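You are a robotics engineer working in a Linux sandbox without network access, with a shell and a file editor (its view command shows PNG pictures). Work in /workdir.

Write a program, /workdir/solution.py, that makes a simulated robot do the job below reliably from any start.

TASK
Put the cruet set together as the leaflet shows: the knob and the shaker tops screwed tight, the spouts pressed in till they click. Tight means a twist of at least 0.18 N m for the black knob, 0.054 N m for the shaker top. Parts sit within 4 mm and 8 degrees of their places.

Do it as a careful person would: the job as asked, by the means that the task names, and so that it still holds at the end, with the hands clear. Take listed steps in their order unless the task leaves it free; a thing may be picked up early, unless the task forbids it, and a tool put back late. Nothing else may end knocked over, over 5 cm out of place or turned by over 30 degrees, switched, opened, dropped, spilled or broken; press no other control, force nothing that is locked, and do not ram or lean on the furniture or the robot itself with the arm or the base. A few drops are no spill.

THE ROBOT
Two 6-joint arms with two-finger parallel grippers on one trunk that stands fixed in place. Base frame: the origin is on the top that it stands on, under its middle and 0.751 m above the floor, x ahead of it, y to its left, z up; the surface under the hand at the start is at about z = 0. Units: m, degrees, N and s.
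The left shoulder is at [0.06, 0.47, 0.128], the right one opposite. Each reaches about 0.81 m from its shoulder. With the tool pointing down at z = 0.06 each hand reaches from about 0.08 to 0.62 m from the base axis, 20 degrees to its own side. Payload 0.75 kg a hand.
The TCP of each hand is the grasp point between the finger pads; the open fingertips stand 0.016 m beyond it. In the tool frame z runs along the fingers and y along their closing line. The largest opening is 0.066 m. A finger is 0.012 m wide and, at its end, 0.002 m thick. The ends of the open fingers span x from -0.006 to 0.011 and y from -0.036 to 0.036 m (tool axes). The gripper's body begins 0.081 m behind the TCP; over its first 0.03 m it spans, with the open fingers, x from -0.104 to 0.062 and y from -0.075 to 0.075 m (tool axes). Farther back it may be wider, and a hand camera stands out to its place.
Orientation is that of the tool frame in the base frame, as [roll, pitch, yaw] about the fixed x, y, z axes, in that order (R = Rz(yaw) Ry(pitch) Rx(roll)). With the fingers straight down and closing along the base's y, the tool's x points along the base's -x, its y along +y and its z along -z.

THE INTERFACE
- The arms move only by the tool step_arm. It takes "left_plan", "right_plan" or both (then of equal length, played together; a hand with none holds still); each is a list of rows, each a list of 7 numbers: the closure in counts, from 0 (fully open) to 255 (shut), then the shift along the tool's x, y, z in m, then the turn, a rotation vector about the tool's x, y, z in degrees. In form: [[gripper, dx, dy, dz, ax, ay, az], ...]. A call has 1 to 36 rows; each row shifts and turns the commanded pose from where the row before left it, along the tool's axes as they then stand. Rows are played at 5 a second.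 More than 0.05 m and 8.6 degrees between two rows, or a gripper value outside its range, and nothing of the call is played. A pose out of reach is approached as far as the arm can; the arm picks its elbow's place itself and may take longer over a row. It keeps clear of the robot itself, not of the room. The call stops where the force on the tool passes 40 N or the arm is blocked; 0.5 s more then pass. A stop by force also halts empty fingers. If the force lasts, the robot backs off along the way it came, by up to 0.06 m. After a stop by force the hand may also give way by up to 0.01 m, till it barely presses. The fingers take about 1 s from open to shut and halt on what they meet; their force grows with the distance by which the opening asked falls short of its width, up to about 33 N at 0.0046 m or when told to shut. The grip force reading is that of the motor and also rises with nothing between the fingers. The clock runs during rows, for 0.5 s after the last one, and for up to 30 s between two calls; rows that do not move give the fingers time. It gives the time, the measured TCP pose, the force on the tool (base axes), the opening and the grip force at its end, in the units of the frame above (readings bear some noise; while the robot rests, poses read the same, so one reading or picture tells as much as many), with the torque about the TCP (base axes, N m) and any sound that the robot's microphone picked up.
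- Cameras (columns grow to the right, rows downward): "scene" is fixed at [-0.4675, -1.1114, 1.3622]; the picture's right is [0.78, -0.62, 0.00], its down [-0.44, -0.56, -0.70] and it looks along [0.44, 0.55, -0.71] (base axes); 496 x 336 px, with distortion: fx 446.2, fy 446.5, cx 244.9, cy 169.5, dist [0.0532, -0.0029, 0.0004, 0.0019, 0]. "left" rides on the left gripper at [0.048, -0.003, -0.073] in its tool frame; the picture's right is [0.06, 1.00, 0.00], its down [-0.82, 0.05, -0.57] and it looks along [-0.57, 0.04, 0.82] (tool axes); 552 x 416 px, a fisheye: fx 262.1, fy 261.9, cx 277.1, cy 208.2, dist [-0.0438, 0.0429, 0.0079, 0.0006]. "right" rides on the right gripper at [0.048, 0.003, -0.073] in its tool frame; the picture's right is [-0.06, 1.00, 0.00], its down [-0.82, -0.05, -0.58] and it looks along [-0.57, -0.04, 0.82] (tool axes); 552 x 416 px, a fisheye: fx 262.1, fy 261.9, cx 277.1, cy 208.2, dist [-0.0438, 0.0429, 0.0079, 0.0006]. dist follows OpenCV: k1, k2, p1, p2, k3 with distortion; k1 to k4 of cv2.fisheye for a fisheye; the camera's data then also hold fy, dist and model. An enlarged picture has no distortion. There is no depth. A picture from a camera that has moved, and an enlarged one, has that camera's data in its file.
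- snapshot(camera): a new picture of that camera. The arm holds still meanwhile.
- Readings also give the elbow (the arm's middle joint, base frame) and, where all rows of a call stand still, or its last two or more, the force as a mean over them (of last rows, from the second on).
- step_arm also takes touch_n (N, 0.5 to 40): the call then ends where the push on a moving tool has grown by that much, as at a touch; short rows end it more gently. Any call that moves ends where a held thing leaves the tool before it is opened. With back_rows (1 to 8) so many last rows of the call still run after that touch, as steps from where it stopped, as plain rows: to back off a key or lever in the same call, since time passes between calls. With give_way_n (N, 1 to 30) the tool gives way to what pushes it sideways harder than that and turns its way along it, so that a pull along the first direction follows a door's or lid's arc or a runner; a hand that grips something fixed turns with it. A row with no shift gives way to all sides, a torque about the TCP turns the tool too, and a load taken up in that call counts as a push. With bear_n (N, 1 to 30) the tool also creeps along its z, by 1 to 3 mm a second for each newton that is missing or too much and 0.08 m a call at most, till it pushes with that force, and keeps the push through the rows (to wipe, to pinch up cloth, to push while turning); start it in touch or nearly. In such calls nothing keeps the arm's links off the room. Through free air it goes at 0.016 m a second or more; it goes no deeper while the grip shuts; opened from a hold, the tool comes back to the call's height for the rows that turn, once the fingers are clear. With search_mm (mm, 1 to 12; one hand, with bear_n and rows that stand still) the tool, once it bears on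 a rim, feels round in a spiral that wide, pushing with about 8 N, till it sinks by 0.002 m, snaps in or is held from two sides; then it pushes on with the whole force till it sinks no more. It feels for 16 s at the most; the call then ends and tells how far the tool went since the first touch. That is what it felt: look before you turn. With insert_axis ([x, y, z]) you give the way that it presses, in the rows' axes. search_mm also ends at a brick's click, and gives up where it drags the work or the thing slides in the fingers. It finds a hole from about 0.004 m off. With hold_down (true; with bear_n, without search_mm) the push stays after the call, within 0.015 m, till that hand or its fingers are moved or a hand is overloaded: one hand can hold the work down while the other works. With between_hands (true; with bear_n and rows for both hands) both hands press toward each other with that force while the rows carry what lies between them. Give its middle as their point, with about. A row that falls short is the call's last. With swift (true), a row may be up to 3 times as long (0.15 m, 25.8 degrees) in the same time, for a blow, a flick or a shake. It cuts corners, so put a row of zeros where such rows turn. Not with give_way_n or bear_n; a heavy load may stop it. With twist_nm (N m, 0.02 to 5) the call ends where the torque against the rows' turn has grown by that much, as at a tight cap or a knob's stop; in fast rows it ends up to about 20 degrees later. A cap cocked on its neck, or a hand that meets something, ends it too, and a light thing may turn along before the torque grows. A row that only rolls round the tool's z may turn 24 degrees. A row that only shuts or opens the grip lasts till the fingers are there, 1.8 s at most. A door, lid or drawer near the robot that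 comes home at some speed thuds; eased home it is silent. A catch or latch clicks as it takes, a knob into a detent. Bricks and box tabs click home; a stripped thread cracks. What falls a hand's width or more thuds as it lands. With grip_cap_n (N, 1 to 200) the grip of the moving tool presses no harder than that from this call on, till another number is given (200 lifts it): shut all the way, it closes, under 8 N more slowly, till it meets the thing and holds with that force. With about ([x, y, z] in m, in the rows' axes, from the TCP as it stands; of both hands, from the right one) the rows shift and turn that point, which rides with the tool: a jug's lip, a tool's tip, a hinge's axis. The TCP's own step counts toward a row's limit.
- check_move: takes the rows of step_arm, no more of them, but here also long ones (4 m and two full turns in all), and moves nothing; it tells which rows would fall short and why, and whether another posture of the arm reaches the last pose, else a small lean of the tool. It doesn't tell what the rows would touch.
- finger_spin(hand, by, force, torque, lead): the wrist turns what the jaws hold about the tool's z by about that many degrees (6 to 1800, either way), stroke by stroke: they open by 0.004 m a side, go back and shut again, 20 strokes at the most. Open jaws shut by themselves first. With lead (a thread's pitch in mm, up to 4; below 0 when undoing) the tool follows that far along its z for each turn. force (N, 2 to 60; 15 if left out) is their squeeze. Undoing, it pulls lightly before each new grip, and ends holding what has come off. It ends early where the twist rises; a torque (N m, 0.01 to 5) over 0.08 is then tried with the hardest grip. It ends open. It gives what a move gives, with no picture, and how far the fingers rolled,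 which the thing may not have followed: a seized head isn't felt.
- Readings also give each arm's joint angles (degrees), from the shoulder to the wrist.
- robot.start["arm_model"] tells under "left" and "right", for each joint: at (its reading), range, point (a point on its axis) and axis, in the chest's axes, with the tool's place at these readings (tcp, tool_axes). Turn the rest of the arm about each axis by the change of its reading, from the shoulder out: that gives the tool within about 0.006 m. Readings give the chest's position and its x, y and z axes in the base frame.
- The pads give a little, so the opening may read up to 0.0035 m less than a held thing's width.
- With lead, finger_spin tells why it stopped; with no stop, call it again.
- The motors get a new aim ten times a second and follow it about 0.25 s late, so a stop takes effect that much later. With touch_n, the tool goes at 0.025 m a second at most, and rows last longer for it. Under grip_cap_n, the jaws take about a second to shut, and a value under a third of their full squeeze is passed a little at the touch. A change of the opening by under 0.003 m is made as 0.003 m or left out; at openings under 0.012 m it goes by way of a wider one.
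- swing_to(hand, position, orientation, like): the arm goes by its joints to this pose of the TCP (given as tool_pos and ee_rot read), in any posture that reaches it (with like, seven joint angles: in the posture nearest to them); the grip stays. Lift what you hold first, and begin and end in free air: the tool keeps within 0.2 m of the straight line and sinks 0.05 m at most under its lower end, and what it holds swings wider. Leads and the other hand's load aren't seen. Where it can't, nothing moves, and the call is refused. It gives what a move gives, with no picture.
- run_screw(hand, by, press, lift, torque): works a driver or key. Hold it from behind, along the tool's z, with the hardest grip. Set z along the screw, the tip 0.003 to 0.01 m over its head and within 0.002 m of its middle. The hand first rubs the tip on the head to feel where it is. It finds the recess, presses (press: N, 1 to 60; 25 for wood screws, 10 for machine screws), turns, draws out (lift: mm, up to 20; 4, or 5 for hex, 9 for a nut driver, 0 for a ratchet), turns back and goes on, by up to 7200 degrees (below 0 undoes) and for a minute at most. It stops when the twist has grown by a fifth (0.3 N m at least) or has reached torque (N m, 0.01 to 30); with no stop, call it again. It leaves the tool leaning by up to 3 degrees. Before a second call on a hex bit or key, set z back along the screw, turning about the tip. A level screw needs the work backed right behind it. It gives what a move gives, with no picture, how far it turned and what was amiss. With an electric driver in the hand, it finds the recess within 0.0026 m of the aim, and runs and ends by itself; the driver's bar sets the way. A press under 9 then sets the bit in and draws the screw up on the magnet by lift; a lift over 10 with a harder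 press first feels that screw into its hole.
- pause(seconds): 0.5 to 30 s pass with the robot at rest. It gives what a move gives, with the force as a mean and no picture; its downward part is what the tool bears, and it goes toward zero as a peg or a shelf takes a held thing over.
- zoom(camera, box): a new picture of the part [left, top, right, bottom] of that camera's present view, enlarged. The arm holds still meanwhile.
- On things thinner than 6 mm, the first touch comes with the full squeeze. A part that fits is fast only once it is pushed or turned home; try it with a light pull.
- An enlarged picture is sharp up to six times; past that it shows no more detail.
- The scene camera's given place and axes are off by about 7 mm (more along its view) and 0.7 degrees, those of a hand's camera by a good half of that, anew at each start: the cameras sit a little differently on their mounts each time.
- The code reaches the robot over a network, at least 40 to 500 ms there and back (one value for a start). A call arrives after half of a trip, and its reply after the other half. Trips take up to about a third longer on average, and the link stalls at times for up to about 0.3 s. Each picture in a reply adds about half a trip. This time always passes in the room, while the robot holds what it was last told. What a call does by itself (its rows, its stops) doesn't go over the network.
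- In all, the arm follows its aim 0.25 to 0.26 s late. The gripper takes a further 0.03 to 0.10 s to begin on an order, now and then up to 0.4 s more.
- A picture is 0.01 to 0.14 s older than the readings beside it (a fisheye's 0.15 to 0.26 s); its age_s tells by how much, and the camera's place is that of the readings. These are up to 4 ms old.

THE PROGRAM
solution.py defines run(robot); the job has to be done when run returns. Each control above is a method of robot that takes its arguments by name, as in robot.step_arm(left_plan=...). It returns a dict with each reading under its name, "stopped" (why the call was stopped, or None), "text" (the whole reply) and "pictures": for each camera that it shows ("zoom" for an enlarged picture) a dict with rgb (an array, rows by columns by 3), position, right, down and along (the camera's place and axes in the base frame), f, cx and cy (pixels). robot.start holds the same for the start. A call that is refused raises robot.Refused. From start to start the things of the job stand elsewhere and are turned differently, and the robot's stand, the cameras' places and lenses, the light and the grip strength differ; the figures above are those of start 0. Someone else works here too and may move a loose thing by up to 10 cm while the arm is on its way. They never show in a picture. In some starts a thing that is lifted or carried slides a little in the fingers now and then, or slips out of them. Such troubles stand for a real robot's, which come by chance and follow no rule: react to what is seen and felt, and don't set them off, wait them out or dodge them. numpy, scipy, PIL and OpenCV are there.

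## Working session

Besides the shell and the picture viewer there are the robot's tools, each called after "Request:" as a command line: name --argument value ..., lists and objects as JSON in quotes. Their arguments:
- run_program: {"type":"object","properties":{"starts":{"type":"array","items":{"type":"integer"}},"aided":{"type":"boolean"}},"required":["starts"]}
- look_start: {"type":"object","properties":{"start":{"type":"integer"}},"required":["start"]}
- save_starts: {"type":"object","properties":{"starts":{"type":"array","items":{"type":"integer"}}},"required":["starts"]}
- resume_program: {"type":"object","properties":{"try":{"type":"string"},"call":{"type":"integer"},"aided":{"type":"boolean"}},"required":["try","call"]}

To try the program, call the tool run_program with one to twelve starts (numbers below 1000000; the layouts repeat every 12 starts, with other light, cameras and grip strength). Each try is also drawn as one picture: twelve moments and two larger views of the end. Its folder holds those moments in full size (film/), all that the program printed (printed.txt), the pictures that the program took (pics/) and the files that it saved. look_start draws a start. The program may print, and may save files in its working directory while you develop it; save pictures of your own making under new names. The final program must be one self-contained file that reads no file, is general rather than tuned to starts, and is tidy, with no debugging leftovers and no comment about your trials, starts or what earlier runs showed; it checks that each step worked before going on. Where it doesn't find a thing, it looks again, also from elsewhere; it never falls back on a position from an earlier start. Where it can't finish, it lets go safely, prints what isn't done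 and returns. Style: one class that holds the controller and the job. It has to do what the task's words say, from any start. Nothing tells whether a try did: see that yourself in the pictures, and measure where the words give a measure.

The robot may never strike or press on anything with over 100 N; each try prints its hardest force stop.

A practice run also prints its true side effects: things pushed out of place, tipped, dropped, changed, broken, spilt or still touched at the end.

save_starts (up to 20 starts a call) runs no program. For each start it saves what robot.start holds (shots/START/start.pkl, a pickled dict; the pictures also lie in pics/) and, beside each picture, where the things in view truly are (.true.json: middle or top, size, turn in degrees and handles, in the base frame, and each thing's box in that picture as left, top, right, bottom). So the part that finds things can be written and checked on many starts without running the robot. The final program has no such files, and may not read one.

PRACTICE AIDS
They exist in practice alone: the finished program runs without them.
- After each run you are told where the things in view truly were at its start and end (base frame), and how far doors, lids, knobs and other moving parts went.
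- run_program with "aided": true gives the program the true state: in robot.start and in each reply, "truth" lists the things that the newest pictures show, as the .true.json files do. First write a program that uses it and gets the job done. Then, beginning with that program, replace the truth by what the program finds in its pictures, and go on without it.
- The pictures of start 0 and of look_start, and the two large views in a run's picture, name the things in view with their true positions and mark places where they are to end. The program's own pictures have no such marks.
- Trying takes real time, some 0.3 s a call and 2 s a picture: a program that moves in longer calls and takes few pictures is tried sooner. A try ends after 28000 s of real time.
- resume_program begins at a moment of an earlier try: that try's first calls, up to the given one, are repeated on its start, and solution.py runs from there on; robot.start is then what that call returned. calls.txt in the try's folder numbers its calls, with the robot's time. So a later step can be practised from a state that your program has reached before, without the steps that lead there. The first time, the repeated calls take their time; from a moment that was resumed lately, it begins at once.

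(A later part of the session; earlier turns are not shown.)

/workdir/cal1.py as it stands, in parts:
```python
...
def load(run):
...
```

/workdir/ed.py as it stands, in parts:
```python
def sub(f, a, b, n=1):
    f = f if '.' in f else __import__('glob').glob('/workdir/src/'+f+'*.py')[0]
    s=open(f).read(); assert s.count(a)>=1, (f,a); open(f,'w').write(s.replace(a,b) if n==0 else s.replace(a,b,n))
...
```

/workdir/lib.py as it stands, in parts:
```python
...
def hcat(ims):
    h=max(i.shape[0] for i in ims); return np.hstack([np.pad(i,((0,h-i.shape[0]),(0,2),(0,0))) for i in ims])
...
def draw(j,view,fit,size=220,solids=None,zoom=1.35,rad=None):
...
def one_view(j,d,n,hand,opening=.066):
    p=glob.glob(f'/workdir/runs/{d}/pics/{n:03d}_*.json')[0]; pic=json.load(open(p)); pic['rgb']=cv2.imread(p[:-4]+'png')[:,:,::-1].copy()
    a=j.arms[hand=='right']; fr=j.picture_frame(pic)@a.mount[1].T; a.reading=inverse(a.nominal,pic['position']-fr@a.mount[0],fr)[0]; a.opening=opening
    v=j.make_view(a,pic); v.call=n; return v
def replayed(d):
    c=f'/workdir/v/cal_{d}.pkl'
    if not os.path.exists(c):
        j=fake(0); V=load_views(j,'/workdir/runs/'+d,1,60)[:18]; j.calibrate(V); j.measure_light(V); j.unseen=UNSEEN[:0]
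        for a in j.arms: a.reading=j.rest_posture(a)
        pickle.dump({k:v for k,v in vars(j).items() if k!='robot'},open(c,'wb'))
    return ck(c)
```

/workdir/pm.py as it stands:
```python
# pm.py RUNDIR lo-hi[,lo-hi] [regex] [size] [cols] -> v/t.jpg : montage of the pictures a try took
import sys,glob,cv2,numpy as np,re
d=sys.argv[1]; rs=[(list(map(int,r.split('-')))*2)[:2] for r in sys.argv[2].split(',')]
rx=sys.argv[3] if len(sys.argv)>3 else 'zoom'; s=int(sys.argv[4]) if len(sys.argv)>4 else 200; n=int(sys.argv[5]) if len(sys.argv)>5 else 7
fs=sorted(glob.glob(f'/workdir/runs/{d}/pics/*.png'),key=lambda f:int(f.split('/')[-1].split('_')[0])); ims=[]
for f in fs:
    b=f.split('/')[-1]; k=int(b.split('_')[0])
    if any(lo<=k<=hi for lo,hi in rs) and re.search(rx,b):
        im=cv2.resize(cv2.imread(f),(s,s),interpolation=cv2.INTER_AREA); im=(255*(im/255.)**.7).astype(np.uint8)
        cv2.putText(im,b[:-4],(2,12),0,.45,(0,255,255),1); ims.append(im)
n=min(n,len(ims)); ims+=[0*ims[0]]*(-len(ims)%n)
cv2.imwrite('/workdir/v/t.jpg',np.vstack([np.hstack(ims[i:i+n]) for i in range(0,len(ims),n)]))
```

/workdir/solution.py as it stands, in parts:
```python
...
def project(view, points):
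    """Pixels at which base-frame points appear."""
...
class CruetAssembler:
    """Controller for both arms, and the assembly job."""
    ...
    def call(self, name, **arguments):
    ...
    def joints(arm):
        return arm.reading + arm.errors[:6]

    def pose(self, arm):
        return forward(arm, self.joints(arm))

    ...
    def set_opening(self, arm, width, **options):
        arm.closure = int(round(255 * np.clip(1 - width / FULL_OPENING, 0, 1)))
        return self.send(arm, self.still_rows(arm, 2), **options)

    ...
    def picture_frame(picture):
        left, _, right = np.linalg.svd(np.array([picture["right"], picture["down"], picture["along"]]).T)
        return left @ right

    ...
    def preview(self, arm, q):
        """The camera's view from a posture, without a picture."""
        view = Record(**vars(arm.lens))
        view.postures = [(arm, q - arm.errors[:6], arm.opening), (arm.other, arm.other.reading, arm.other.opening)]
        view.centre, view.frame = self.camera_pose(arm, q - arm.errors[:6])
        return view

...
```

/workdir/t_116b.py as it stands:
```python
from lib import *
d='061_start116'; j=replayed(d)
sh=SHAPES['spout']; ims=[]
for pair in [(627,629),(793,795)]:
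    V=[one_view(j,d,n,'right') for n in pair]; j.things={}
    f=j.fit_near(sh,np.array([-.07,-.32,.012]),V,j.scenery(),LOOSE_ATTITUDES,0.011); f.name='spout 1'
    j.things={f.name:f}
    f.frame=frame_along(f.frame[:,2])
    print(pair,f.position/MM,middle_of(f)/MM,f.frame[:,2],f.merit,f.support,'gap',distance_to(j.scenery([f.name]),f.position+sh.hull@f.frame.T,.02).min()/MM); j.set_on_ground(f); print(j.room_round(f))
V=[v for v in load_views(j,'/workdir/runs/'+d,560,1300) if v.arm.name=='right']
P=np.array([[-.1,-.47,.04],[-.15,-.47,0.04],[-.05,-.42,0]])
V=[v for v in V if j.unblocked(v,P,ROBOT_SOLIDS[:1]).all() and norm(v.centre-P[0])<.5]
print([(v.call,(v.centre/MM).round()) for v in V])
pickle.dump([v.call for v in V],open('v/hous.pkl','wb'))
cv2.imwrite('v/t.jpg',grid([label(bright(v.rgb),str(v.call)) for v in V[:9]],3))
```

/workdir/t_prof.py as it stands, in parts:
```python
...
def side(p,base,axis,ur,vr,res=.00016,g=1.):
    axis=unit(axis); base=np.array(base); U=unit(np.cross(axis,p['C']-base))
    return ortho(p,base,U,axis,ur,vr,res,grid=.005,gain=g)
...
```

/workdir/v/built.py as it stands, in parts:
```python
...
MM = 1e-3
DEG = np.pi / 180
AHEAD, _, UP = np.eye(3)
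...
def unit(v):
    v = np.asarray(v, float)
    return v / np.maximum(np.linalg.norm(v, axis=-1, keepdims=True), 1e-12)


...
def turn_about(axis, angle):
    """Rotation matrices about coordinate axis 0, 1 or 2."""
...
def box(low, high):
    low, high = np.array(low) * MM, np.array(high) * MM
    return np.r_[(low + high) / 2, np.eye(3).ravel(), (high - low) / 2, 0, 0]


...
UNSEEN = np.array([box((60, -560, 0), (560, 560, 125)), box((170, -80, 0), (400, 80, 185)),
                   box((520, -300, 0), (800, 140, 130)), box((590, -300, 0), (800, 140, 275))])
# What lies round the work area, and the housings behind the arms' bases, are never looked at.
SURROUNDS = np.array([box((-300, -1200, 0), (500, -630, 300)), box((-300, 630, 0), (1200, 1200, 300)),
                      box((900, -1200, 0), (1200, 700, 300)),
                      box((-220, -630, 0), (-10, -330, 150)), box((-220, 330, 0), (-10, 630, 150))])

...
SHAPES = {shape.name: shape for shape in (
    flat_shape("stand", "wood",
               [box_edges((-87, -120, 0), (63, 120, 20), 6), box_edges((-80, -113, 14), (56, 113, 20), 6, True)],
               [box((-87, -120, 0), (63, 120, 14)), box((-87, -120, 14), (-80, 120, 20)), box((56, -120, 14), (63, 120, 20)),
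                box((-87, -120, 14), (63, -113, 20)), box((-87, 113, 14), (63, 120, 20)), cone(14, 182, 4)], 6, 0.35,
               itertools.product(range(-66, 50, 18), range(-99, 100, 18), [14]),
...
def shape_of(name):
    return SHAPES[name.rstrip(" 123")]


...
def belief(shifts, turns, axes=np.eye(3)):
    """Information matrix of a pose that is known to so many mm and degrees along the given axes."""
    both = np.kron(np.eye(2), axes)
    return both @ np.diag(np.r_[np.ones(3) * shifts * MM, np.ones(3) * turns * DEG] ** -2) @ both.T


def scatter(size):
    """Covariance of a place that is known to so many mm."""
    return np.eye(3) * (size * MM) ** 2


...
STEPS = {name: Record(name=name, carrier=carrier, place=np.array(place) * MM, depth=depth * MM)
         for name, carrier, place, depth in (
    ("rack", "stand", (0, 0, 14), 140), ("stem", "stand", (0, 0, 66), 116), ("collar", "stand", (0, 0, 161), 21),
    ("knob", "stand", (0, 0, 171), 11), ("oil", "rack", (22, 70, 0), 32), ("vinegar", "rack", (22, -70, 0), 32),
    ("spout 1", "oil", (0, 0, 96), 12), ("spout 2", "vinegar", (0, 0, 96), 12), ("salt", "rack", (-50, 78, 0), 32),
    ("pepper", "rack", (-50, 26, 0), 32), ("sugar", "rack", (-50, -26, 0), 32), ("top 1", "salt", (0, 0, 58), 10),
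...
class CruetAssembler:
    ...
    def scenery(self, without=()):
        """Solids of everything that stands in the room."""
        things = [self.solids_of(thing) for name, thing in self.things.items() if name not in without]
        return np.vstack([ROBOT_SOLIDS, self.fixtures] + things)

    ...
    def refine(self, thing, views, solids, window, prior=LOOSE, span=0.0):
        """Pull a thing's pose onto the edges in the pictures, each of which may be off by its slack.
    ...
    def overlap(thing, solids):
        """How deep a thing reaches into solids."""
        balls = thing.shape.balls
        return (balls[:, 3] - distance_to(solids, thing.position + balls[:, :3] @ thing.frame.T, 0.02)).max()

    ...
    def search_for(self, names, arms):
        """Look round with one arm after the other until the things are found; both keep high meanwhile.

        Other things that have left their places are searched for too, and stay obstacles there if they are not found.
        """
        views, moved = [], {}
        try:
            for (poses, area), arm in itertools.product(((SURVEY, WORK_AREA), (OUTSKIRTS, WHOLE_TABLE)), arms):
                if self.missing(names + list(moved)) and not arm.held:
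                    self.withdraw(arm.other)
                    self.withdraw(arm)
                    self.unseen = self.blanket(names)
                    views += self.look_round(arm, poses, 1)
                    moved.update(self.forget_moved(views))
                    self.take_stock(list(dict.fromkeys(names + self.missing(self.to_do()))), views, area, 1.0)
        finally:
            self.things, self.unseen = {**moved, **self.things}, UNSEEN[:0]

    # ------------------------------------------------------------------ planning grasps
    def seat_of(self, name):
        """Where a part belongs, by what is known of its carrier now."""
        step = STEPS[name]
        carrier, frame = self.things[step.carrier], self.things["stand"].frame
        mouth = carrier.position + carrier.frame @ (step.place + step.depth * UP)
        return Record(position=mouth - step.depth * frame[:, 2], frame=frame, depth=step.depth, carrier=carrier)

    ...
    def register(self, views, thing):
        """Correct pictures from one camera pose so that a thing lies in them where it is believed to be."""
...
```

View /workdir/v/t.jpg

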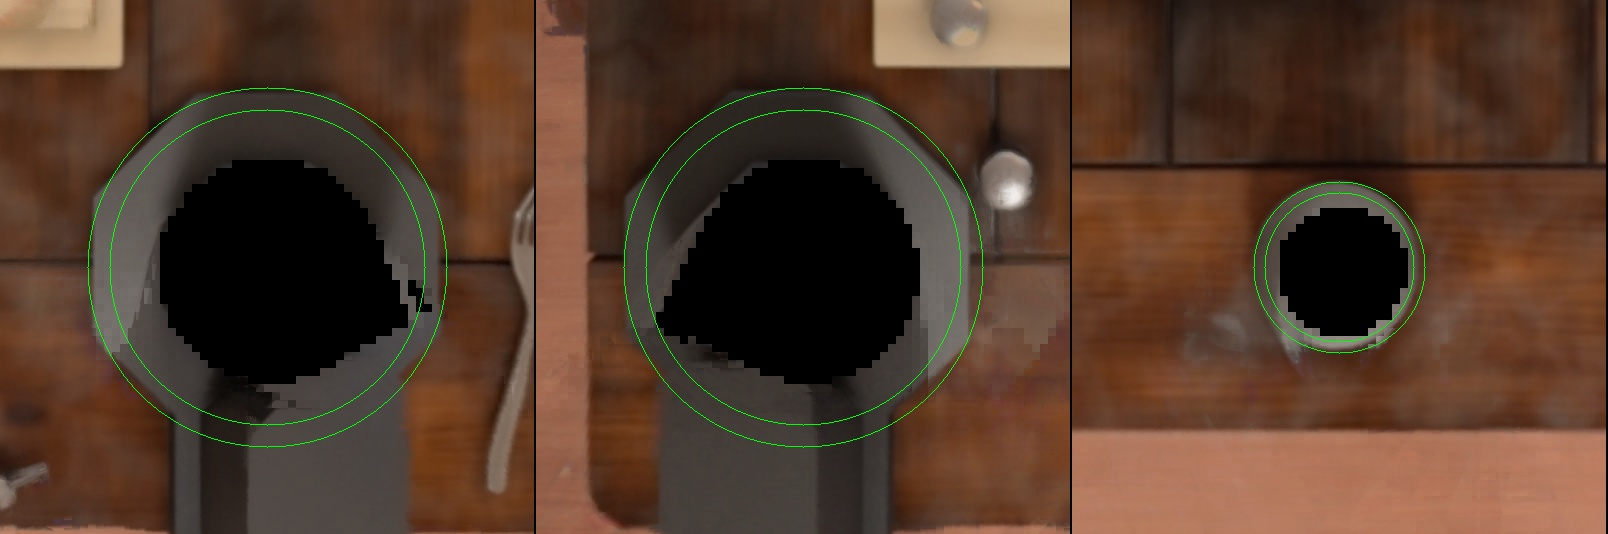

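```bash
cd /workdir; cat ed.py; python3 - <<'EOF'
from ed import *
sub('a_world','''# What lies round the work area, and the housings behind the arms' bases, are never looked at.''','''# What lies round the work area, and the housings behind the arms' bases, are never looked at.''')
sub('a_world','''box((-220, -630, 0), (-10, -330, 150)), box((-220, 330, 0), (-10, 630, 150))])''','''box((-170, -630, 0), (-10, -400, 95)), box((-170, 400, 0), (-10, 630, 95))])''')
sub('d_survey','''        Other things that have left their places are searched for too, and stay obstacles there if they are not found.
''','''        Other things that seem to have left their places are searched for too. If they are not found, they stay obstacles
        there, unless something else has been found in that place.
''')
sub('d_survey','''            self.things, self.unseen = {**moved, **self.things}, UNSEEN[:0]
''','''            kept = {name: thing for name, thing in moved.items() if self.overlap(thing, self.scenery()) < 0.007}
            self.things, self.unseen = {**kept, **self.things}, UNSEEN[:0]
''')
EOF
python3 t_116b.py | head -4; sed -n 870,896p runs/061_start122/calls.txt; python3 - <<'EOF'
import json,glob,os,numpy as np
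calls=[l.split() for l in open('/workdir/runs/061_start122/calls.txt')]; pc=[c[0] for c in calls if c[-1] in('zoom','snapshot')]
ps=[p for p in sorted(glob.glob('/workdir/runs/061_start122/pics/*.json'),key=lambda p:int(os.path.basename(p).split('_')[0])) if not os.path.basename(p).startswith('000')]
for c,p in zip(pc,ps):
    if 870<int(c)<900: print(c,os.path.basename(p),json.load(open(p))['position'])
EOF
```

```text
def sub(f, a, b, n=1):
    f = f if '.' in f else __import__('glob').glob('/workdir/src/'+f+'*.py')[0]
    s=open(f).read(); assert s.count(a)>=1, (f,a); open(f,'w').write(s.replace(a,b) if n==0 else s.replace(a,b,n))
def between(f, a, b, new):
    f = f if '.' in f else __import__('glob').glob('/workdir/src/'+f+'*.py')[0]
    s=open(f).read(); i=s.index(a); j=s.index(b,i+1) if b else len(s); open(f,'w').write(s[:i]+new+s[j:])
(627, 629) [ -78.4  -292.21   13.51] [ -69.39 -314.44   12.9 ] [ 0.38 -0.93 -0.03] 0.16202080846156988 0.8024704317784831 gap -7.690141368358022
(0.006, 0.0015)
(793, 795) [ -78.12 -292.19   13.11] [ -69.07 -314.41   12.53] [ 0.38 -0.93 -0.02] 0.15696074472683016 0.8188920156919937 gap -7.651970113942669
(0.006, 0.0015)
870 1921.1 s step_arm
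871 1922.5 s step_arm
872 1924.1 s step_arm
873 1925.8 s step_arm
874 1926.0 s zoom
875 1930.7 s step_arm
876 1939.1 s step_arm
877 1942.0 s step_arm
878 1942.2 s zoom
879 1943.8 s step_arm
880 1943.9 s zoom
881 1949.5 s step_arm
882 1949.7 s zoom
883 1950.9 s step_arm
884 1955.9 s step_arm
885 1957.4 s step_arm
886 1960.5 s step_arm
887 1962.4 s step_arm
888 1963.5 s step_arm
889 1964.8 s step_arm
890 1966.3 s step_arm
891 1972.4 s step_arm
892 1978.6 s step_arm
893 1979.7 s step_arm
894 1979.9 s zoom
895 1981.7 s pause
896 1984.0 s step_arm
874 934_zoom.json [0.1633, 0.2574, 0.1422]
878 938_zoom.json [0.2226, 0.0206, 0.2127]
880 940_zoom.json [0.2227, 0.0216, 0.1958]
882 942_zoom.json [0.3227, -0.1761, 0.1264]
894 954_zoom.json [0.1887, -0.0884, 0.162]
899 960_zoom.json [0.3545, 0.2277, 0.27]
```

```bash
cd /workdir; nproc; sed -i 's/j=replayed(d)$/j=replayed(d); j.fixtures=SURROUNDS/' t_116b.py; python3 t_116b.py | head -4; cat > xq.py <<'EOF'


def run(robot):
    j = CruetAssembler(robot); L, R = j.arms
    def truth(r, tag):
        print(tag, 'opening', L.opening, 'tcp', r.get('left_tool_pos'), r.get('left_ee_rot'))
        for t in r.get('truth', []):
            if 'top' in str(t.get('name')) or 'sugar' in str(t.get('name')): print('   ', t)
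    print(robot.start['text'])
    L.closure = 255; R.closure = int(round(255 * (1 - R.opening / 0.066)))
    tip = j.pose(L)[0] + 0.01 * j.pose(L)[1][:, 2]
    def look(tag, both=True):
        for arm in j.arms[:1 + both]:
            lens = j.preview(arm, j.joints(arm)); c = np.clip(project(lens, tip), 60, np.array(lens.size) - 60)
            truth(j.call('zoom', camera=arm.name, box=np.r_[c - 60, c + 60].tolist()), tag + ' ' + arm.name)
    look('before', False)
    pic = PIC
    fr = j.picture_frame(pic) @ R.mount[1].T; pos = pic['position'] - fr @ R.mount[0]
    for up in (0.1, 0.03):
        j.call('swing_to', hand='right', position=(pos + [-0.05, 0, up]).tolist(), orientation=Rotation.from_matrix(fr).as_euler('xyz', degrees=True).tolist(), like=list(j.reply['right_joint angles']))
    look('held')
    j.set_opening(L, 0.042)
    look('opened')
    for k in range(3):
        j.call('step_arm', left_plan=[[L.closure, 0, 0, -0.008, 0, 0, 0]])
        look('back %d' % k)
    j.call('pause', seconds=10)
    look('later')
EOF
(cat src/[a-y]*.py; echo "PIC = $(cat runs/061_start122/pics/942_zoom.json | tr -d ' \n')"; cat xq.py) > solution.py; python3 -m py_compile solution.py
```

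```text
2
(627, 629) [ -78.37 -292.18   13.53] [ -69.35 -314.41   12.93] [ 0.38 -0.93 -0.03] 0.43145991487238505 0.7928126590761957 gap 0.478905960410031
(0.006, 0.0015)
(793, 795) [ -78.09 -292.17   13.15] [ -69.03 -314.38   12.53] [ 0.38 -0.93 -0.03] 0.41215141225898083 0.8039855451120462 gap 0.0856911880587341
(0.006, 0.0015)
```

Request:
resume_program --try "061_start122" --call 888 --aided true

```text
start 122: the program crashed; ended at 1964 s after 0 calls; force stops 0; side effects: cruet top2 is still touched; picture: runs/062_start122/film.png
truly, at the start (base frame, m): cruet stand middle [0.31, -0.005, 0.091], turned -91.0 degrees; holed rack middle [0.376, 0.29, 0.036], turned -90.0 degrees; wooden stem middle [0.274, 0.39, 0.058], turned -90.0 degrees; white collar middle [0.269, 0.325, 0.015], turned -90.0 degrees; oil bottle middle [0.429, -0.174, 0.064], turned -40.0 degrees; vinegar bottle middle [0.374, -0.46, 0.022], turned 4.0 degrees; salt caster middle [0.442, -0.348, 0.044], turned 52.0 degrees; pepper caster middle [0.309, -0.27, 0.044], turned -90.0 degrees; sugar caster middle [0.309, -0.345, 0.044], turned -90.0 degrees; mustard pot middle [0.343, -0.174, 0.033], turned 115.0 degrees; blue liner middle [0.245, 0.178, 0.037], turned 74.0 degrees; mustard lid middle [0.169, 0.148, 0.009], turned 55.0 degrees; mustard dipper middle [0.219, -0.34, 0.05], turned -90.0 degrees; black knob middle [0.269, 0.26, 0.027], turned -90.0 degrees; pouring spout middle [0.257, -0.276, 0.022], turned 69.0 degrees; pouring spout middle [0.146, -0.35, 0.012], turned 167.0 degrees
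truly, at the end (base frame, m): cruet stand middle [0.257, 0.017, 0.091], turned -99.0 degrees; holed rack middle [0.256, 0.017, 0.04], turned -99.0 degrees; wooden stem middle [0.269, 0.016, 0.113], turned 147.0 degrees; white collar middle [0.269, 0.015, 0.166], turned -68.0 degrees; oil bottle middle [0.301, 0.08, 0.068], turned 5.0 degrees; vinegar bottle middle [0.28, -0.058, 0.068], turned 60.0 degrees; salt caster middle [0.231, 0.102, 0.048], turned -123.0 degrees; pepper caster middle [0.223, 0.048, 0.048], turned 67.0 degrees; sugar caster middle [0.213, -0.002, 0.048], turned 169.0 degrees; mustard pot middle [0.343, -0.174, 0.033], turned 115.0 degrees; blue liner middle [0.245, 0.178, 0.037], turned 74.0 degrees; mustard lid middle [0.169, 0.148, 0.009], turned 55.0 degrees; mustard dipper middle [0.219, -0.34, 0.05], turned -90.0 degrees; black knob middle [0.268, 0.015, 0.188], turned 179.0 degrees; pouring spout middle [0.28, -0.058, 0.134], turned -160.0 degrees; pouring spout middle [0.301, 0.08, 0.134], turned 15.0 degrees
Traceback (most recent call last):
  File "solution.py", line 2749, in run
    j = CruetAssembler(robot); L, R = j.arms
  File "solution.py", line 692, in __init__
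    arm.lens = self.make_view(arm, robot.start["pictures"][arm.name])
                                   ~~~~~~~~~~~~~~~~~~~~~~~^^^^^^^^^^
KeyError: 'left'
```

```bash
cd /workdir; sed -i 's/^    j = CruetAssembler(robot); L, R = j.arms/    robot.start["pictures"] = {h: robot.snapshot(camera=h)["pictures"][h] for h in HANDS}\n    j = CruetAssembler(robot); L, R = j.arms/' xq.py; (cat src/[a-y]*.py; echo "PIC = $(cat runs/061_start122/pics/942_zoom.json | tr -d ' \n')"; cat xq.py) > solution.py; python3 -m py_compile solution.py
```

```text
(no output)
```

Request:
resume_program --try "061_start122" --call 888 --aided true

```text
start 122: the program ran to its end; ended at 1986 s after 22 calls; force stops 0; side effects: none; picture: runs/063_start122/film.png
truly, at the start (base frame, m): cruet stand middle [0.31, -0.005, 0.091], turned -91.0 degrees; holed rack middle [0.376, 0.29, 0.036], turned -90.0 degrees; wooden stem middle [0.274, 0.39, 0.058], turned -90.0 degrees; white collar middle [0.269, 0.325, 0.015], turned -90.0 degrees; oil bottle middle [0.429, -0.174, 0.064], turned -40.0 degrees; vinegar bottle middle [0.374, -0.46, 0.022], turned 4.0 degrees; salt caster middle [0.442, -0.348, 0.044], turned 52.0 degrees; pepper caster middle [0.309, -0.27, 0.044], turned -90.0 degrees; sugar caster middle [0.309, -0.345, 0.044], turned -90.0 degrees; mustard pot middle [0.343, -0.174, 0.033], turned 115.0 degrees; blue liner middle [0.245, 0.178, 0.037], turned 74.0 degrees; mustard lid middle [0.169, 0.148, 0.009], turned 55.0 degrees; mustard dipper middle [0.219, -0.34, 0.05], turned -90.0 degrees; black knob middle [0.269, 0.26, 0.027], turned -90.0 degrees; pouring spout middle [0.257, -0.276, 0.022], turned 69.0 degrees; pouring spout middle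 [0.146, -0.35, 0.012], turned 167.0 degrees
truly, at the end (base frame, m): cruet stand middle [0.257, 0.017, 0.091], turned -99.0 degrees; holed rack middle [0.256, 0.017, 0.04], turned -99.0 degrees; wooden stem middle [0.269, 0.016, 0.113], turned 147.0 degrees; white collar middle [0.269, 0.015, 0.166], turned -68.0 degrees; oil bottle middle [0.301, 0.08, 0.068], turned 5.0 degrees; vinegar bottle middle [0.28, -0.058, 0.068], turned 60.0 degrees; salt caster middle [0.231, 0.102, 0.048], turned -123.0 degrees; pepper caster middle [0.223, 0.048, 0.048], turned 67.0 degrees; sugar caster middle [0.213, -0.002, 0.048], turned 169.0 degrees; mustard pot middle [0.343, -0.174, 0.033], turned 115.0 degrees; blue liner middle [0.245, 0.178, 0.037], turned 74.0 degrees; mustard lid middle [0.169, 0.148, 0.009], turned 55.0 degrees; black knob middle [0.268, 0.015, 0.188], turned 179.0 degrees; pouring spout middle [0.28, -0.058, 0.134], turned -160.0 degrees; pouring spout middle [0.301, 0.08, 0.134], turned 15.0 degrees; shaker top middle [0.231, 0.102, 0.081], turned -160.0 degrees
, 1.0, 0.0], [0.0, 0.0, 1.0]]
before left opening 0.0328 tcp None None
    {'name': 'sugar caster', 'centre': [0.213, -0.002, 0.048], 'size': [0.036, 0.036, 0.067], 'yaw': 169.0, 'tilt': 0, 'foot_top_z': [0.014, 0.081]}
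held left opening 0.0328 tcp None None
    {'name': 'sugar caster', 'centre': [0.213, -0.002, 0.048], 'size': [0.036, 0.036, 0.067], 'yaw': 169.0, 'tilt': 0, 'foot_top_z': [0.014, 0.081]}
held right opening 0.0328 tcp None None
    {'name': 'sugar caster', 'centre': [0.213, -0.002, 0.048], 'size': [0.036, 0.036, 0.067], 'yaw': 169.0, 'tilt': 0, 'foot_top_z': [0.014, 0.081]}
opened left opening 0.0418 tcp None None
    {'name': 'sugar caster', 'centre': [0.213, -0.002, 0.048], 'size': [0.036, 0.036, 0.067], 'yaw': 169.0, 'tilt': 0, 'foot_top_z': [0.014, 0.081]}
opened right opening 0.0418 tcp None None
    {'name': 'sugar caster', 'centre': [0.213, -0.002, 0.048], 'size': [0.036, 0.036, 0.067], 'yaw': 169.0, 'tilt': 0, 'foot_top_z': [0.014, 0.081]}
back 0 left opening 0.0418 tcp None None
    {'name': 'sugar caster', 'centre': [0.213, -0.002, 0.048], 'size': [0.036, 0.036, 0.067], 'yaw': 169.0, 'tilt': 0, 'foot_top_z': [0.014, 0.081]}
back 0 right opening 0.0418 tcp None None
    {'name': 'sugar caster', 'centre': [0.213, -0.002, 0.048], 'size': [0.036, 0.036, 0.067], 'yaw': 169.0, 'tilt': 0, 'foot_top_z': [0.014, 0.081]}
back 1 left opening 0.0418 tcp None None
    {'name': 'sugar caster', 'centre': [0.213, -0.002, 0.048], 'size': [0.036, 0.036, 0.067], 'yaw': 169.0, 'tilt': 0, 'foot_top_z': [0.014, 0.081]}
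back 1 right opening 0.0418 tcp None None
    {'name': 'sugar caster', 'centre': [0.213, -0.002, 0.048], 'size': [0.036, 0.036, 0.067], 'yaw': 169.0, 'tilt': 0, 'foot_top_z': [0.014, 0.081]}
back 2 left opening 0.0418 tcp None None
    {'name': 'sugar caster', 'centre': [0.213, -0.002, 0.048], 'size': [0.036, 0.036, 0.067], 'yaw': 169.0, 'tilt': 0, 'foot_top_z': [0.014, 0.081]}
back 2 right opening 0.0418 tcp None None
    {'name': 'sugar caster', 'centre': [0.213, -0.002, 0.048], 'size': [0.036, 0.036, 0.067], 'yaw': 169.0, 'tilt': 0, 'foot_top_z': [0.014, 0.081]}
later left opening 0.0418 tcp None None
    {'name': 'sugar caster', 'centre': [0.213, -0.002, 0.048], 'size': [0.036, 0.036, 0.067], 'yaw': 169.0, 'tilt': 0, 'foot_top_z': [0.014, 0.081]}
later right opening 0.0418 tcp None None
    {'name': 'sugar caster', 'centre': [0.213, -0.002, 0.048], 'size': [0.036, 0.036, 0.067], 'yaw': 169.0, 'tilt': 0, 'foot_top_z': [0.014, 0.081]}
```

```bash
cd /workdir; head -20 runs/063_start122/printed.txt | cut -c1-200; python3 pm.py 063_start122 0-30 zoom 300 5
```

```text
time_s: 1963.5
left_tool_pos: [0.2062, -0.0025, 0.1059]
left_ee_rot: [-179.6, -11.1, 40.0]
left_ft_force: [-0.1, -2.4, -1.0]
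left_ft_torque: [0.04, 0.0, -0.01]
left_gripper_width: 0.0328
left_finger_force: 23.1
left_joint angles: [76.7, 33.5, 0.0, 64.8, -9.8, 87.1, -62.3]
left_elbow: [0.109, 0.2612, 0.3449]
right_tool_pos: [0.2965, -0.4207, 0.3037]
right_ee_rot: [178.9, 8.0, -144.3]
right_ft_force: [0.7, -0.1, -1.0]
right_ft_torque: [0.02, -0.07, 0.04]
right_gripper_width: 0.0436
right_finger_force: 0.0
right_joint angles: [7.9, -24.8, 0.0, 100.1, 4.8, 98.1, -27.0]
right_elbow: [-0.0111, -0.4801, 0.4251]
left joints allow a turn about the tool's z of: [110.0, -230.0]
chest position: [-0.0001, 0.0001, 0.1279]
chest axes: [[1.0, 0.0, 0.0], [0.0, 1.0, 0.0], [0.0, 0.0, 1.0]]Traceback (most recent call last):
  File "/workdir/pm.py", line 11, in <module>
    n=min(n,len(ims)); ims+=[0*ims[0]]*(-len(ims)%n)
                               ~~~^^^
IndexError: list index out of range
```

View /workdir/v/t.jpg

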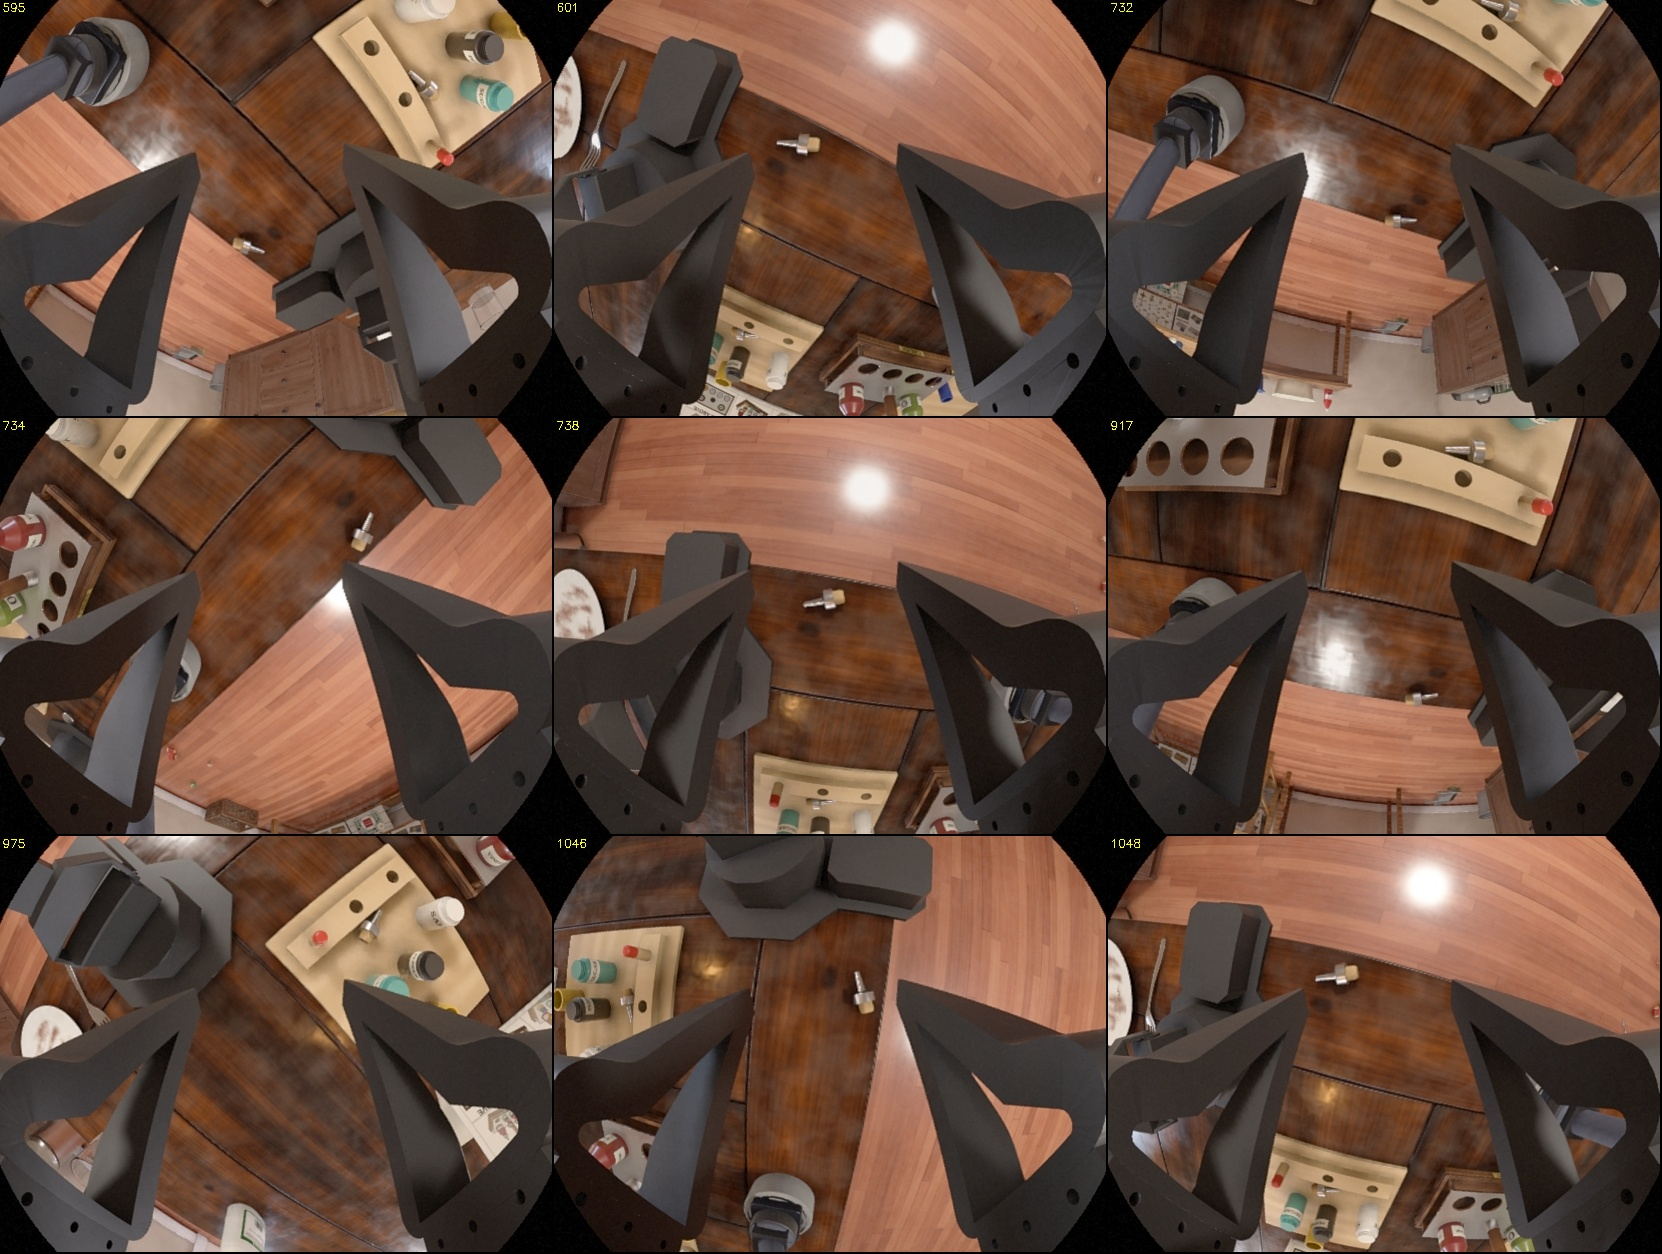

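```bash
cd /workdir; python3 pm.py 063_start122 0-3000 zoom 300 5
```

```text
(no output)
```

View /workdir/v/t.jpg

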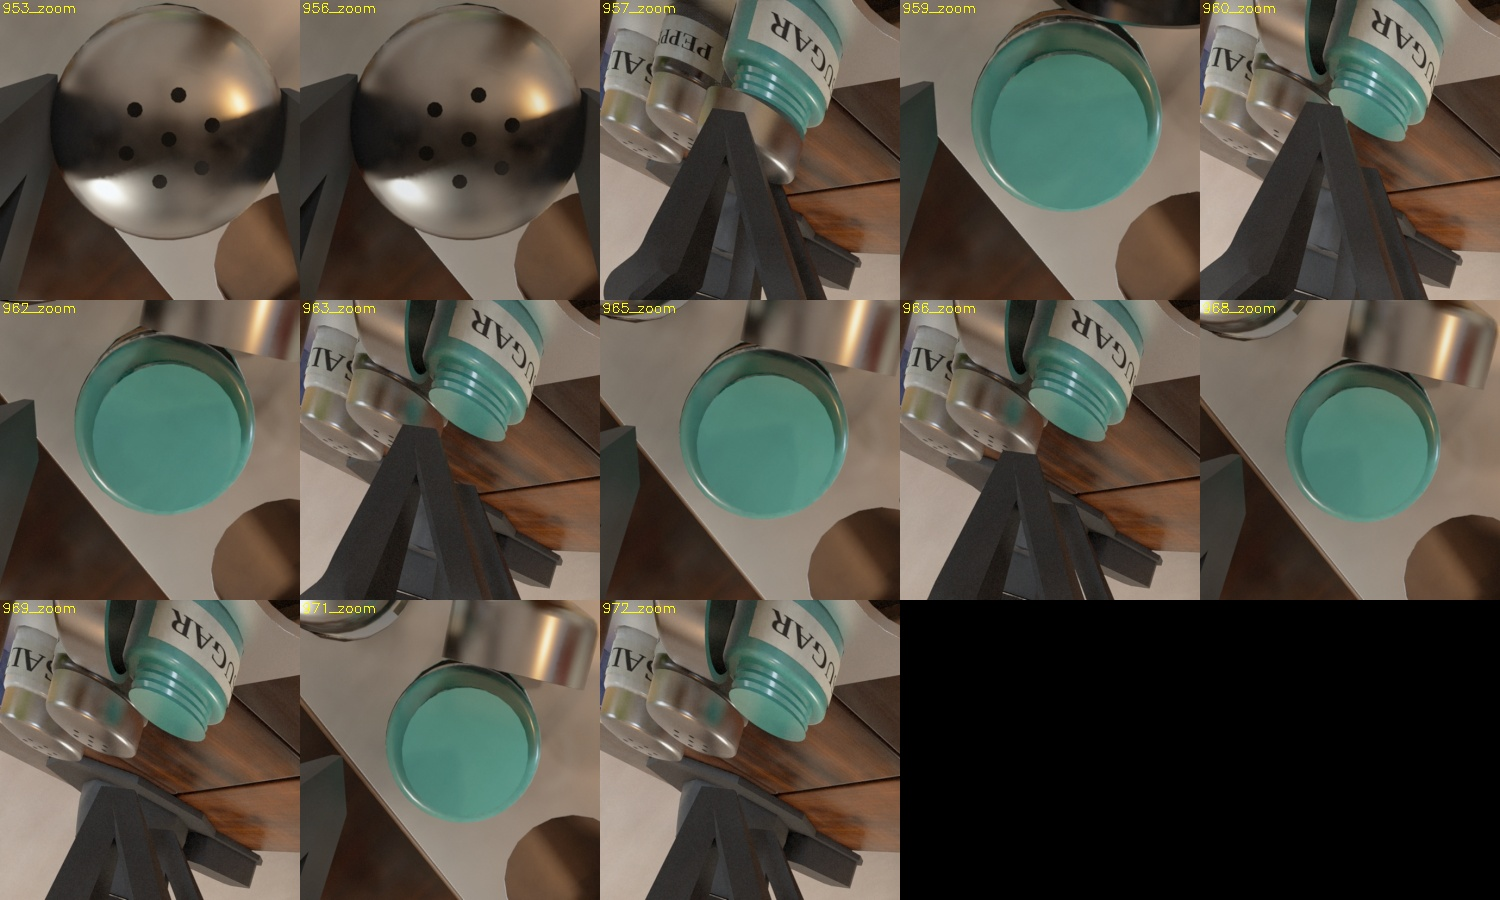

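```bash
cd /workdir; python3 - <<'EOF'
import cv2,numpy as np
f=lambda p:(255*(cv2.imread(p)/255.)**.7).astype(np.uint8)[::-1,::-1]
cv2.imwrite('v/t.jpg',np.hstack([f('runs/061_start122/pics/940_zoom.png'),f('runs/061_start122/pics/942_zoom.png'),f('runs/063_start122/pics/957_zoom.png')]))
EOF
```

```text
(no output)
```

View /workdir/v/t.jpg

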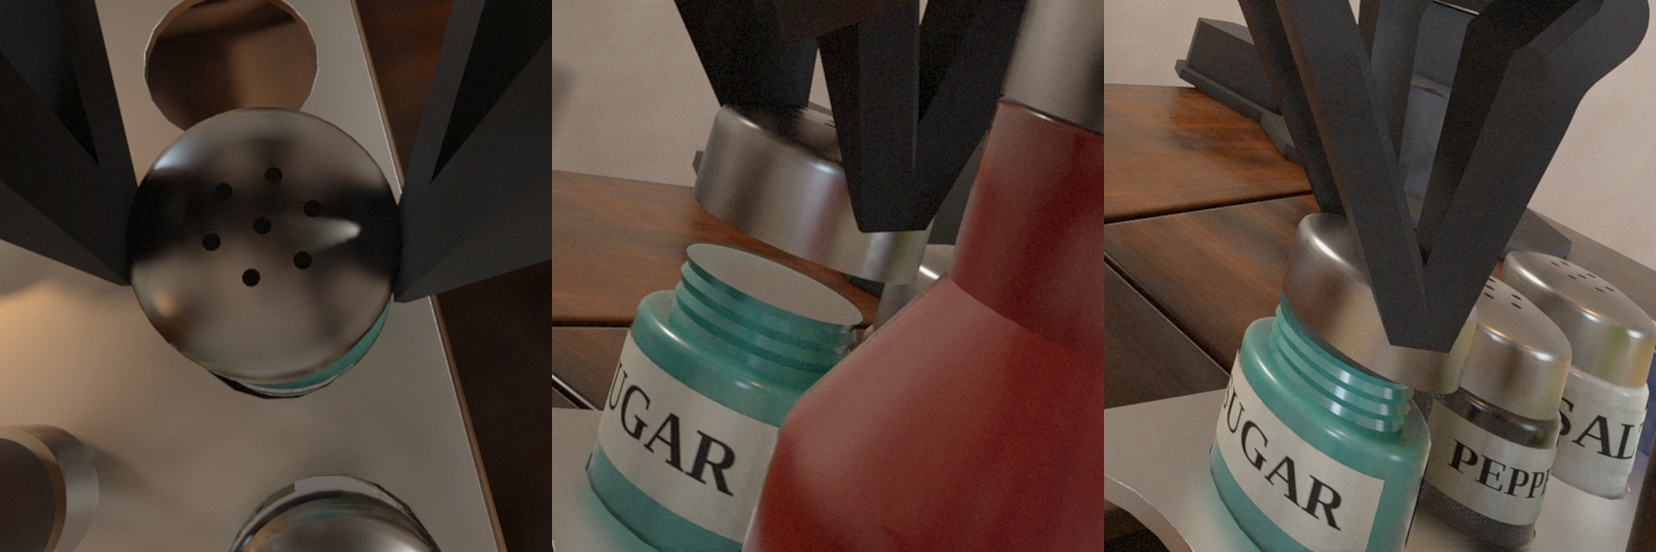

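```bash
cd /workdir; cat > t_122.py <<'EOF'
from lib import *
d='061_start122'; j=replayed(d); j.fixtures=SURROUNDS; L,R=j.arms
fr=turn_about(2,-9*DEG); j.things={'stand':Record(name='stand',shape=SHAPES['stand'],position=np.array([.269,.0155,0]),frame=fr)}
for n in list(STEPS)[:13]:
    s=j.seat_of(n); j.things[n]=Record(name=n,shape=shape_of(n),position=s.position,frame=s.frame); j.fitted.append(n)
own=one_view(j,d,940,'left',.033); side=one_view(j,d,942,'right')
seat=j.seat_of('top 3'); print('caster',seat.carrier.position/MM)
p,F=j.pose(L); print(p/MM,F)
part=Record(name='top 3',shape=SHAPES['top'],position=p+F@[0.003,0,.011]-0.009*UP,frame=np.eye(3)); j.things['top 3']=part
own.slack=scatter(.35); f=j.refine(part,[own],j.scenery(['top 3']),1.5*MM,belief(3,.3),.006); part.position=f.position; print('part',part.position/MM,f.support)
ims=[]; views=[]
for v in (own,side):
    v.slack=scatter(2.2); c=seat.carrier
    fit=j.refine(c,[v],j.scenery([c.name]),1.2*MM,belief(.01,.01)); print('reg',fit.support,fit.tally,fit.shifts[0][0]/MM,np.sqrt(np.linalg.eigvalsh(fit.shifts[0][1]))/MM)
    views+=j.register([v],c); ims.append(draw(j,v,c,400,j.scenery([c.name]),1.7))
fit=j.refine(part,views,j.scenery([part.name]),1.2*MM,belief(3,1.2),.006); print(fit.support,fit.tally,(fit.position-seat.position)/MM,fit.frame[:,2],[s[0]/MM for s in fit.shifts],np.sqrt(np.diag(fit.spread))/MM)
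ims+=[draw(j,v,Record(shape=fit.shape,frame=fit.frame,position=fit.position+s[0]),400,j.scenery([part.name]),1.7) for v,s in zip(views,fit.shifts)]
cv2.imwrite('v/t.jpg',hcat(ims))
EOF
python3 t_122.py
```

```text
caster [215.55  -2.36  14.  ]
[212.9   -4.34 111.58] [[ 0.39  0.92  0.1 ]
 [ 0.89 -0.4   0.23]
 [ 0.25 -0.   -0.97]]
part [215.54   0.99  90.85] 0.6795238542179599
reg 0.0 [[0. 0. 0.]] [0. 0. 0.] [2.2 2.2 2.2]
reg 0.7191733148909005 [[37.01 48.47 89.03]] [-0.93 -1.67  0.27] [0.17 0.22 1.81]
0.6911839440501298 [[33.01 44.76 60.6 ]] [-0.38  4.11 17.39] [-0.  0.  1.] [array([-0.24,  0.34, -0.1 ])] [ 1.31  1.83  0.51 16.53 15.12 20.94]
```

View /workdir/v/t.jpg

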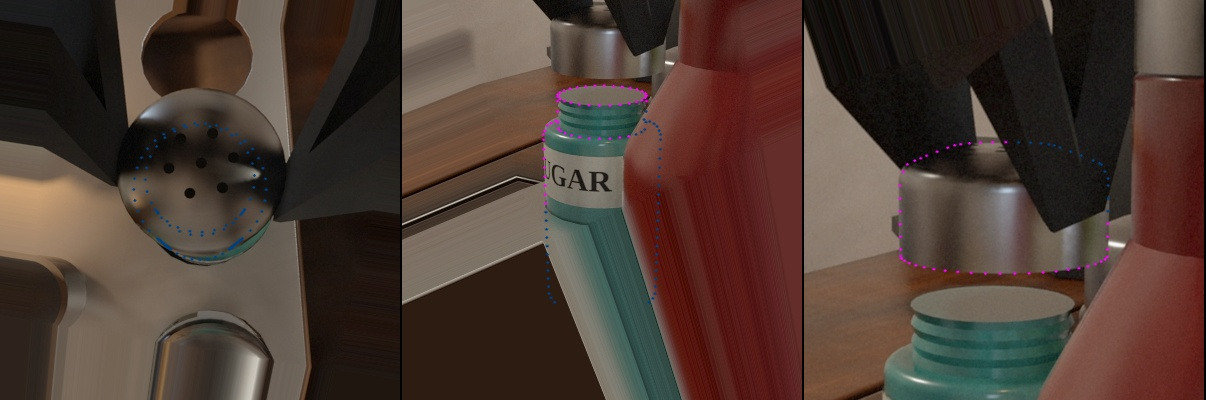

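```bash
cd /workdir; cat > t_122b.py <<'EOF'
exec(open('t_122.py').read().split('ims=[]')[0])
base={n:t.position.copy() for n,t in j.things.items()}; cs=[own.centre.copy(),side.centre.copy()]
rng=np.random.default_rng(1)
for k in range(40):
    e=rng.normal(0,(2,2,0))*MM
    for n,t in j.things.items(): t.position=base[n]+(e if n!='top 3' else unit(base[n]-cs[0])*rng.normal(0,1.5)*MM)
    seat=j.seat_of('top 3'); views=[]; info=[]
    for v,c0 in zip((own,side),cs):
        v.centre=c0.copy(); v.slack=scatter(2.2); c=seat.carrier
        fit=j.refine(c,[v],j.scenery([c.name]),1.2*MM,belief(.01,.01)); info+=[fit.support,fit.tally[0,1]]
        views+=j.register([v],c)
    fit=j.refine(part,views,j.scenery([part.name]),1.2*MM,belief(3,1.2),.006)
    print(e[:2]/MM,len(views),np.array(info),'%.2f'%fit.support,(fit.position-seat.position)/MM,'%.2f'%(np.sqrt(np.linalg.eigvalsh(fit.spread[:2,:2]).max())/MM))
EOF
python3 t_122b.py | sort -k4 | cut -c1-150
```

```text
 [ 0.25 -0.   -0.97]]
 [ 0.89 -0.4   0.23]
caster [215.55  -2.36  14.  ]
part [215.54   0.99  90.85] 0.6795238542179599
[ 1.46 -1.  ] 1 [ 0.    0.    0.72 50.16] 0.72 [-0.93  4.82 17.25] 2.13
[ 1.02 -0.84] 1 [ 0.    0.    0.71 49.46] 0.69 [-1.18  5.19 17.09] 2.19
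[ 0.02 -0.55] 1 [ 0.    0.    0.72 48.47] 0.68 [-0.53  4.4  17.27] 2.21
[ 0.08 -0.58] 1 [ 0.    0.    0.72 48.47] 0.70 [-0.52  4.31 17.38] 2.20
[ 0.4  -0.93] 1 [ 0.    0.    0.73 48.46] 0.69 [-0.95  4.93 17.14] 2.20
[ 0.56 -2.32] 1 [ 0.    0.    0.73 48.46] 0.70 [-1.43  5.62 17.03] 2.22
[-0.64 -1.9 ] 1 [ 0.    0.    0.74 47.49] 0.71 [-0.71  4.67 17.29] 2.22
[-2.11 -1.8 ] 1 [ 0.    0.    0.75 46.8 ] 0.56 [ 0.74  2.61 10.68] 2.28
[-1.03 -3.3 ] 1 [ 0.    0.    0.75 47.49] 0.70 [-1.24  5.45 17.03] 2.20
[ 1.83 -0.04] 1 [ 0.51  3.91  0.71 50.16] 0.69 [-0.76  4.63 17.26] 2.07
[-0.38  1.7 ] 1 [ 0.51  5.28  0.69 48.47] 0.70 [ 0.59  2.66 17.72] 2.14
[-1.62  1.5 ] 1 [ 0.52  3.74  0.7  47.5 ] 0.69 [ 0.85  2.48 17.72] 2.20
[ 3.05 -3.05] 1 [ 0.53  6.08  0.71 50.16] 0.70 [-2.44  6.94 16.63] 2.13
[ 3.51 -0.22] 1 [ 0.54  7.05  0.69 51.83] 0.67 [-1.37  5.53 16.96] 2.06
[0.43 0.43] 1 [ 0.    0.    0.71 49.47] 0.71 [-0.24  3.99 17.41] 2.11
[-5.42 -3.78] 1 [ 0.    0.    0.72 42.42] 0.67 [ 0.14  3.89 17.52] 2.22
[-0.28  0.07] 1 [ 0.    0.    0.72 48.47] 0.68 [-0.19  3.92 17.41] 2.22
[-0.81  0.56] 1 [ 0.    0.    0.72 48.47] 0.69 [ 0.06  3.57 17.52] 2.18
[0.11 0.55] 1 [ 0.    0.    0.72 48.47] 0.69 [-0.21  3.93 17.44] 2.20
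[-0.2   0.19] 1 [ 0.    0.    0.72 48.47] 0.70 [-0.2   3.94 17.42] 2.21
[-0.19 -0.52] 1 [ 0.    0.    0.72 48.47] 0.72 [ 0.06  3.42 17.81] 2.17
[-1.47 -0.33] 1 [ 0.    0.    0.73 47.5 ] 0.72 [ 0.01  3.63 17.52] 2.18
[-2.45 -1.37] 1 [ 0.    0.    0.74 46.8 ] 0.70 [ 0.4   2.95 17.93] 2.17
[-1.68 -1.01] 1 [ 0.    0.    0.74 47.5 ] 0.70 [-0.32  4.14 17.37] 2.20
[-0.69 -2.96] 1 [ 0.    0.    0.75 47.49] 0.69 [-1.25  5.46 17.01] 2.20
[-2.35  0.32] 1 [ 0.   0.   0.7 47.5] 0.71 [ 0.63  2.86 17.66] 2.21
[-1.43  0.94] 1 [ 0.37  1.86  0.7  47.5 ] 0.68 [ 0.52  2.92 17.62] 2.22
[0.69 1.64] 1 [ 0.38  3.01  0.69 50.17] 0.70 [ 0.28  3.14 17.64] 2.08
[0.73 0.59] 1 [ 0.41  2.82  0.71 49.47] 0.69 [-0.23  3.92 17.43] 2.14
[0.89 0.94] 1 [ 0.41  3.82  0.7  50.17] 0.69 [-0.09  3.76 17.44] 2.08
[1.19 1.78] 1 [ 0.43  3.78  0.7  50.17] 0.68 [ 0.08  3.48 17.54] 2.08
[1.77 1.36] 1 [ 0.43  4.88  0.7  50.17] 0.69 [ 0.03  3.43 17.61] 2.09
[1.55 0.39] 1 [ 0.46  2.86  0.71 50.16] 0.71 [-0.34  4.08 17.42] 2.07
[1.81 0.89] 1 [ 0.46  4.91  0.71 50.17] 0.70 [-0.27  3.92 17.45] 2.07
[-2.19  2.91] 1 [ 0.48  4.89  0.68 47.51] 0.71 [ 1.77  1.04 18.04] 2.23
[-3.3   0.51] 1 [ 0.49  2.97  0.7  46.8 ] 0.68 [ 1.15  2.16 17.87] 2.23
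[2.44 0.77] 1 [ 0.51  4.94  0.7  51.13] 0.69 [-0.36  4.01 17.49] 2.08
[-1.3   1.72] 1 [ 0.53  4.3   0.69 47.5 ] 0.74 [ 0.83  2.39 17.68] 2.20
[-0.76  4.09] 2 [ 0.53  9.21  0.67 48.48] 0.75 [ 1.98 -0.07 18.26] 0.47
[212.9   -4.34 111.58] [[ 0.39  0.92  0.1 ]
[ 5.1 -2. ] 1 [ 0.59  6.07  0.69 53.53] 0.69 [-2.63  7.21 16.52] 2.03
```

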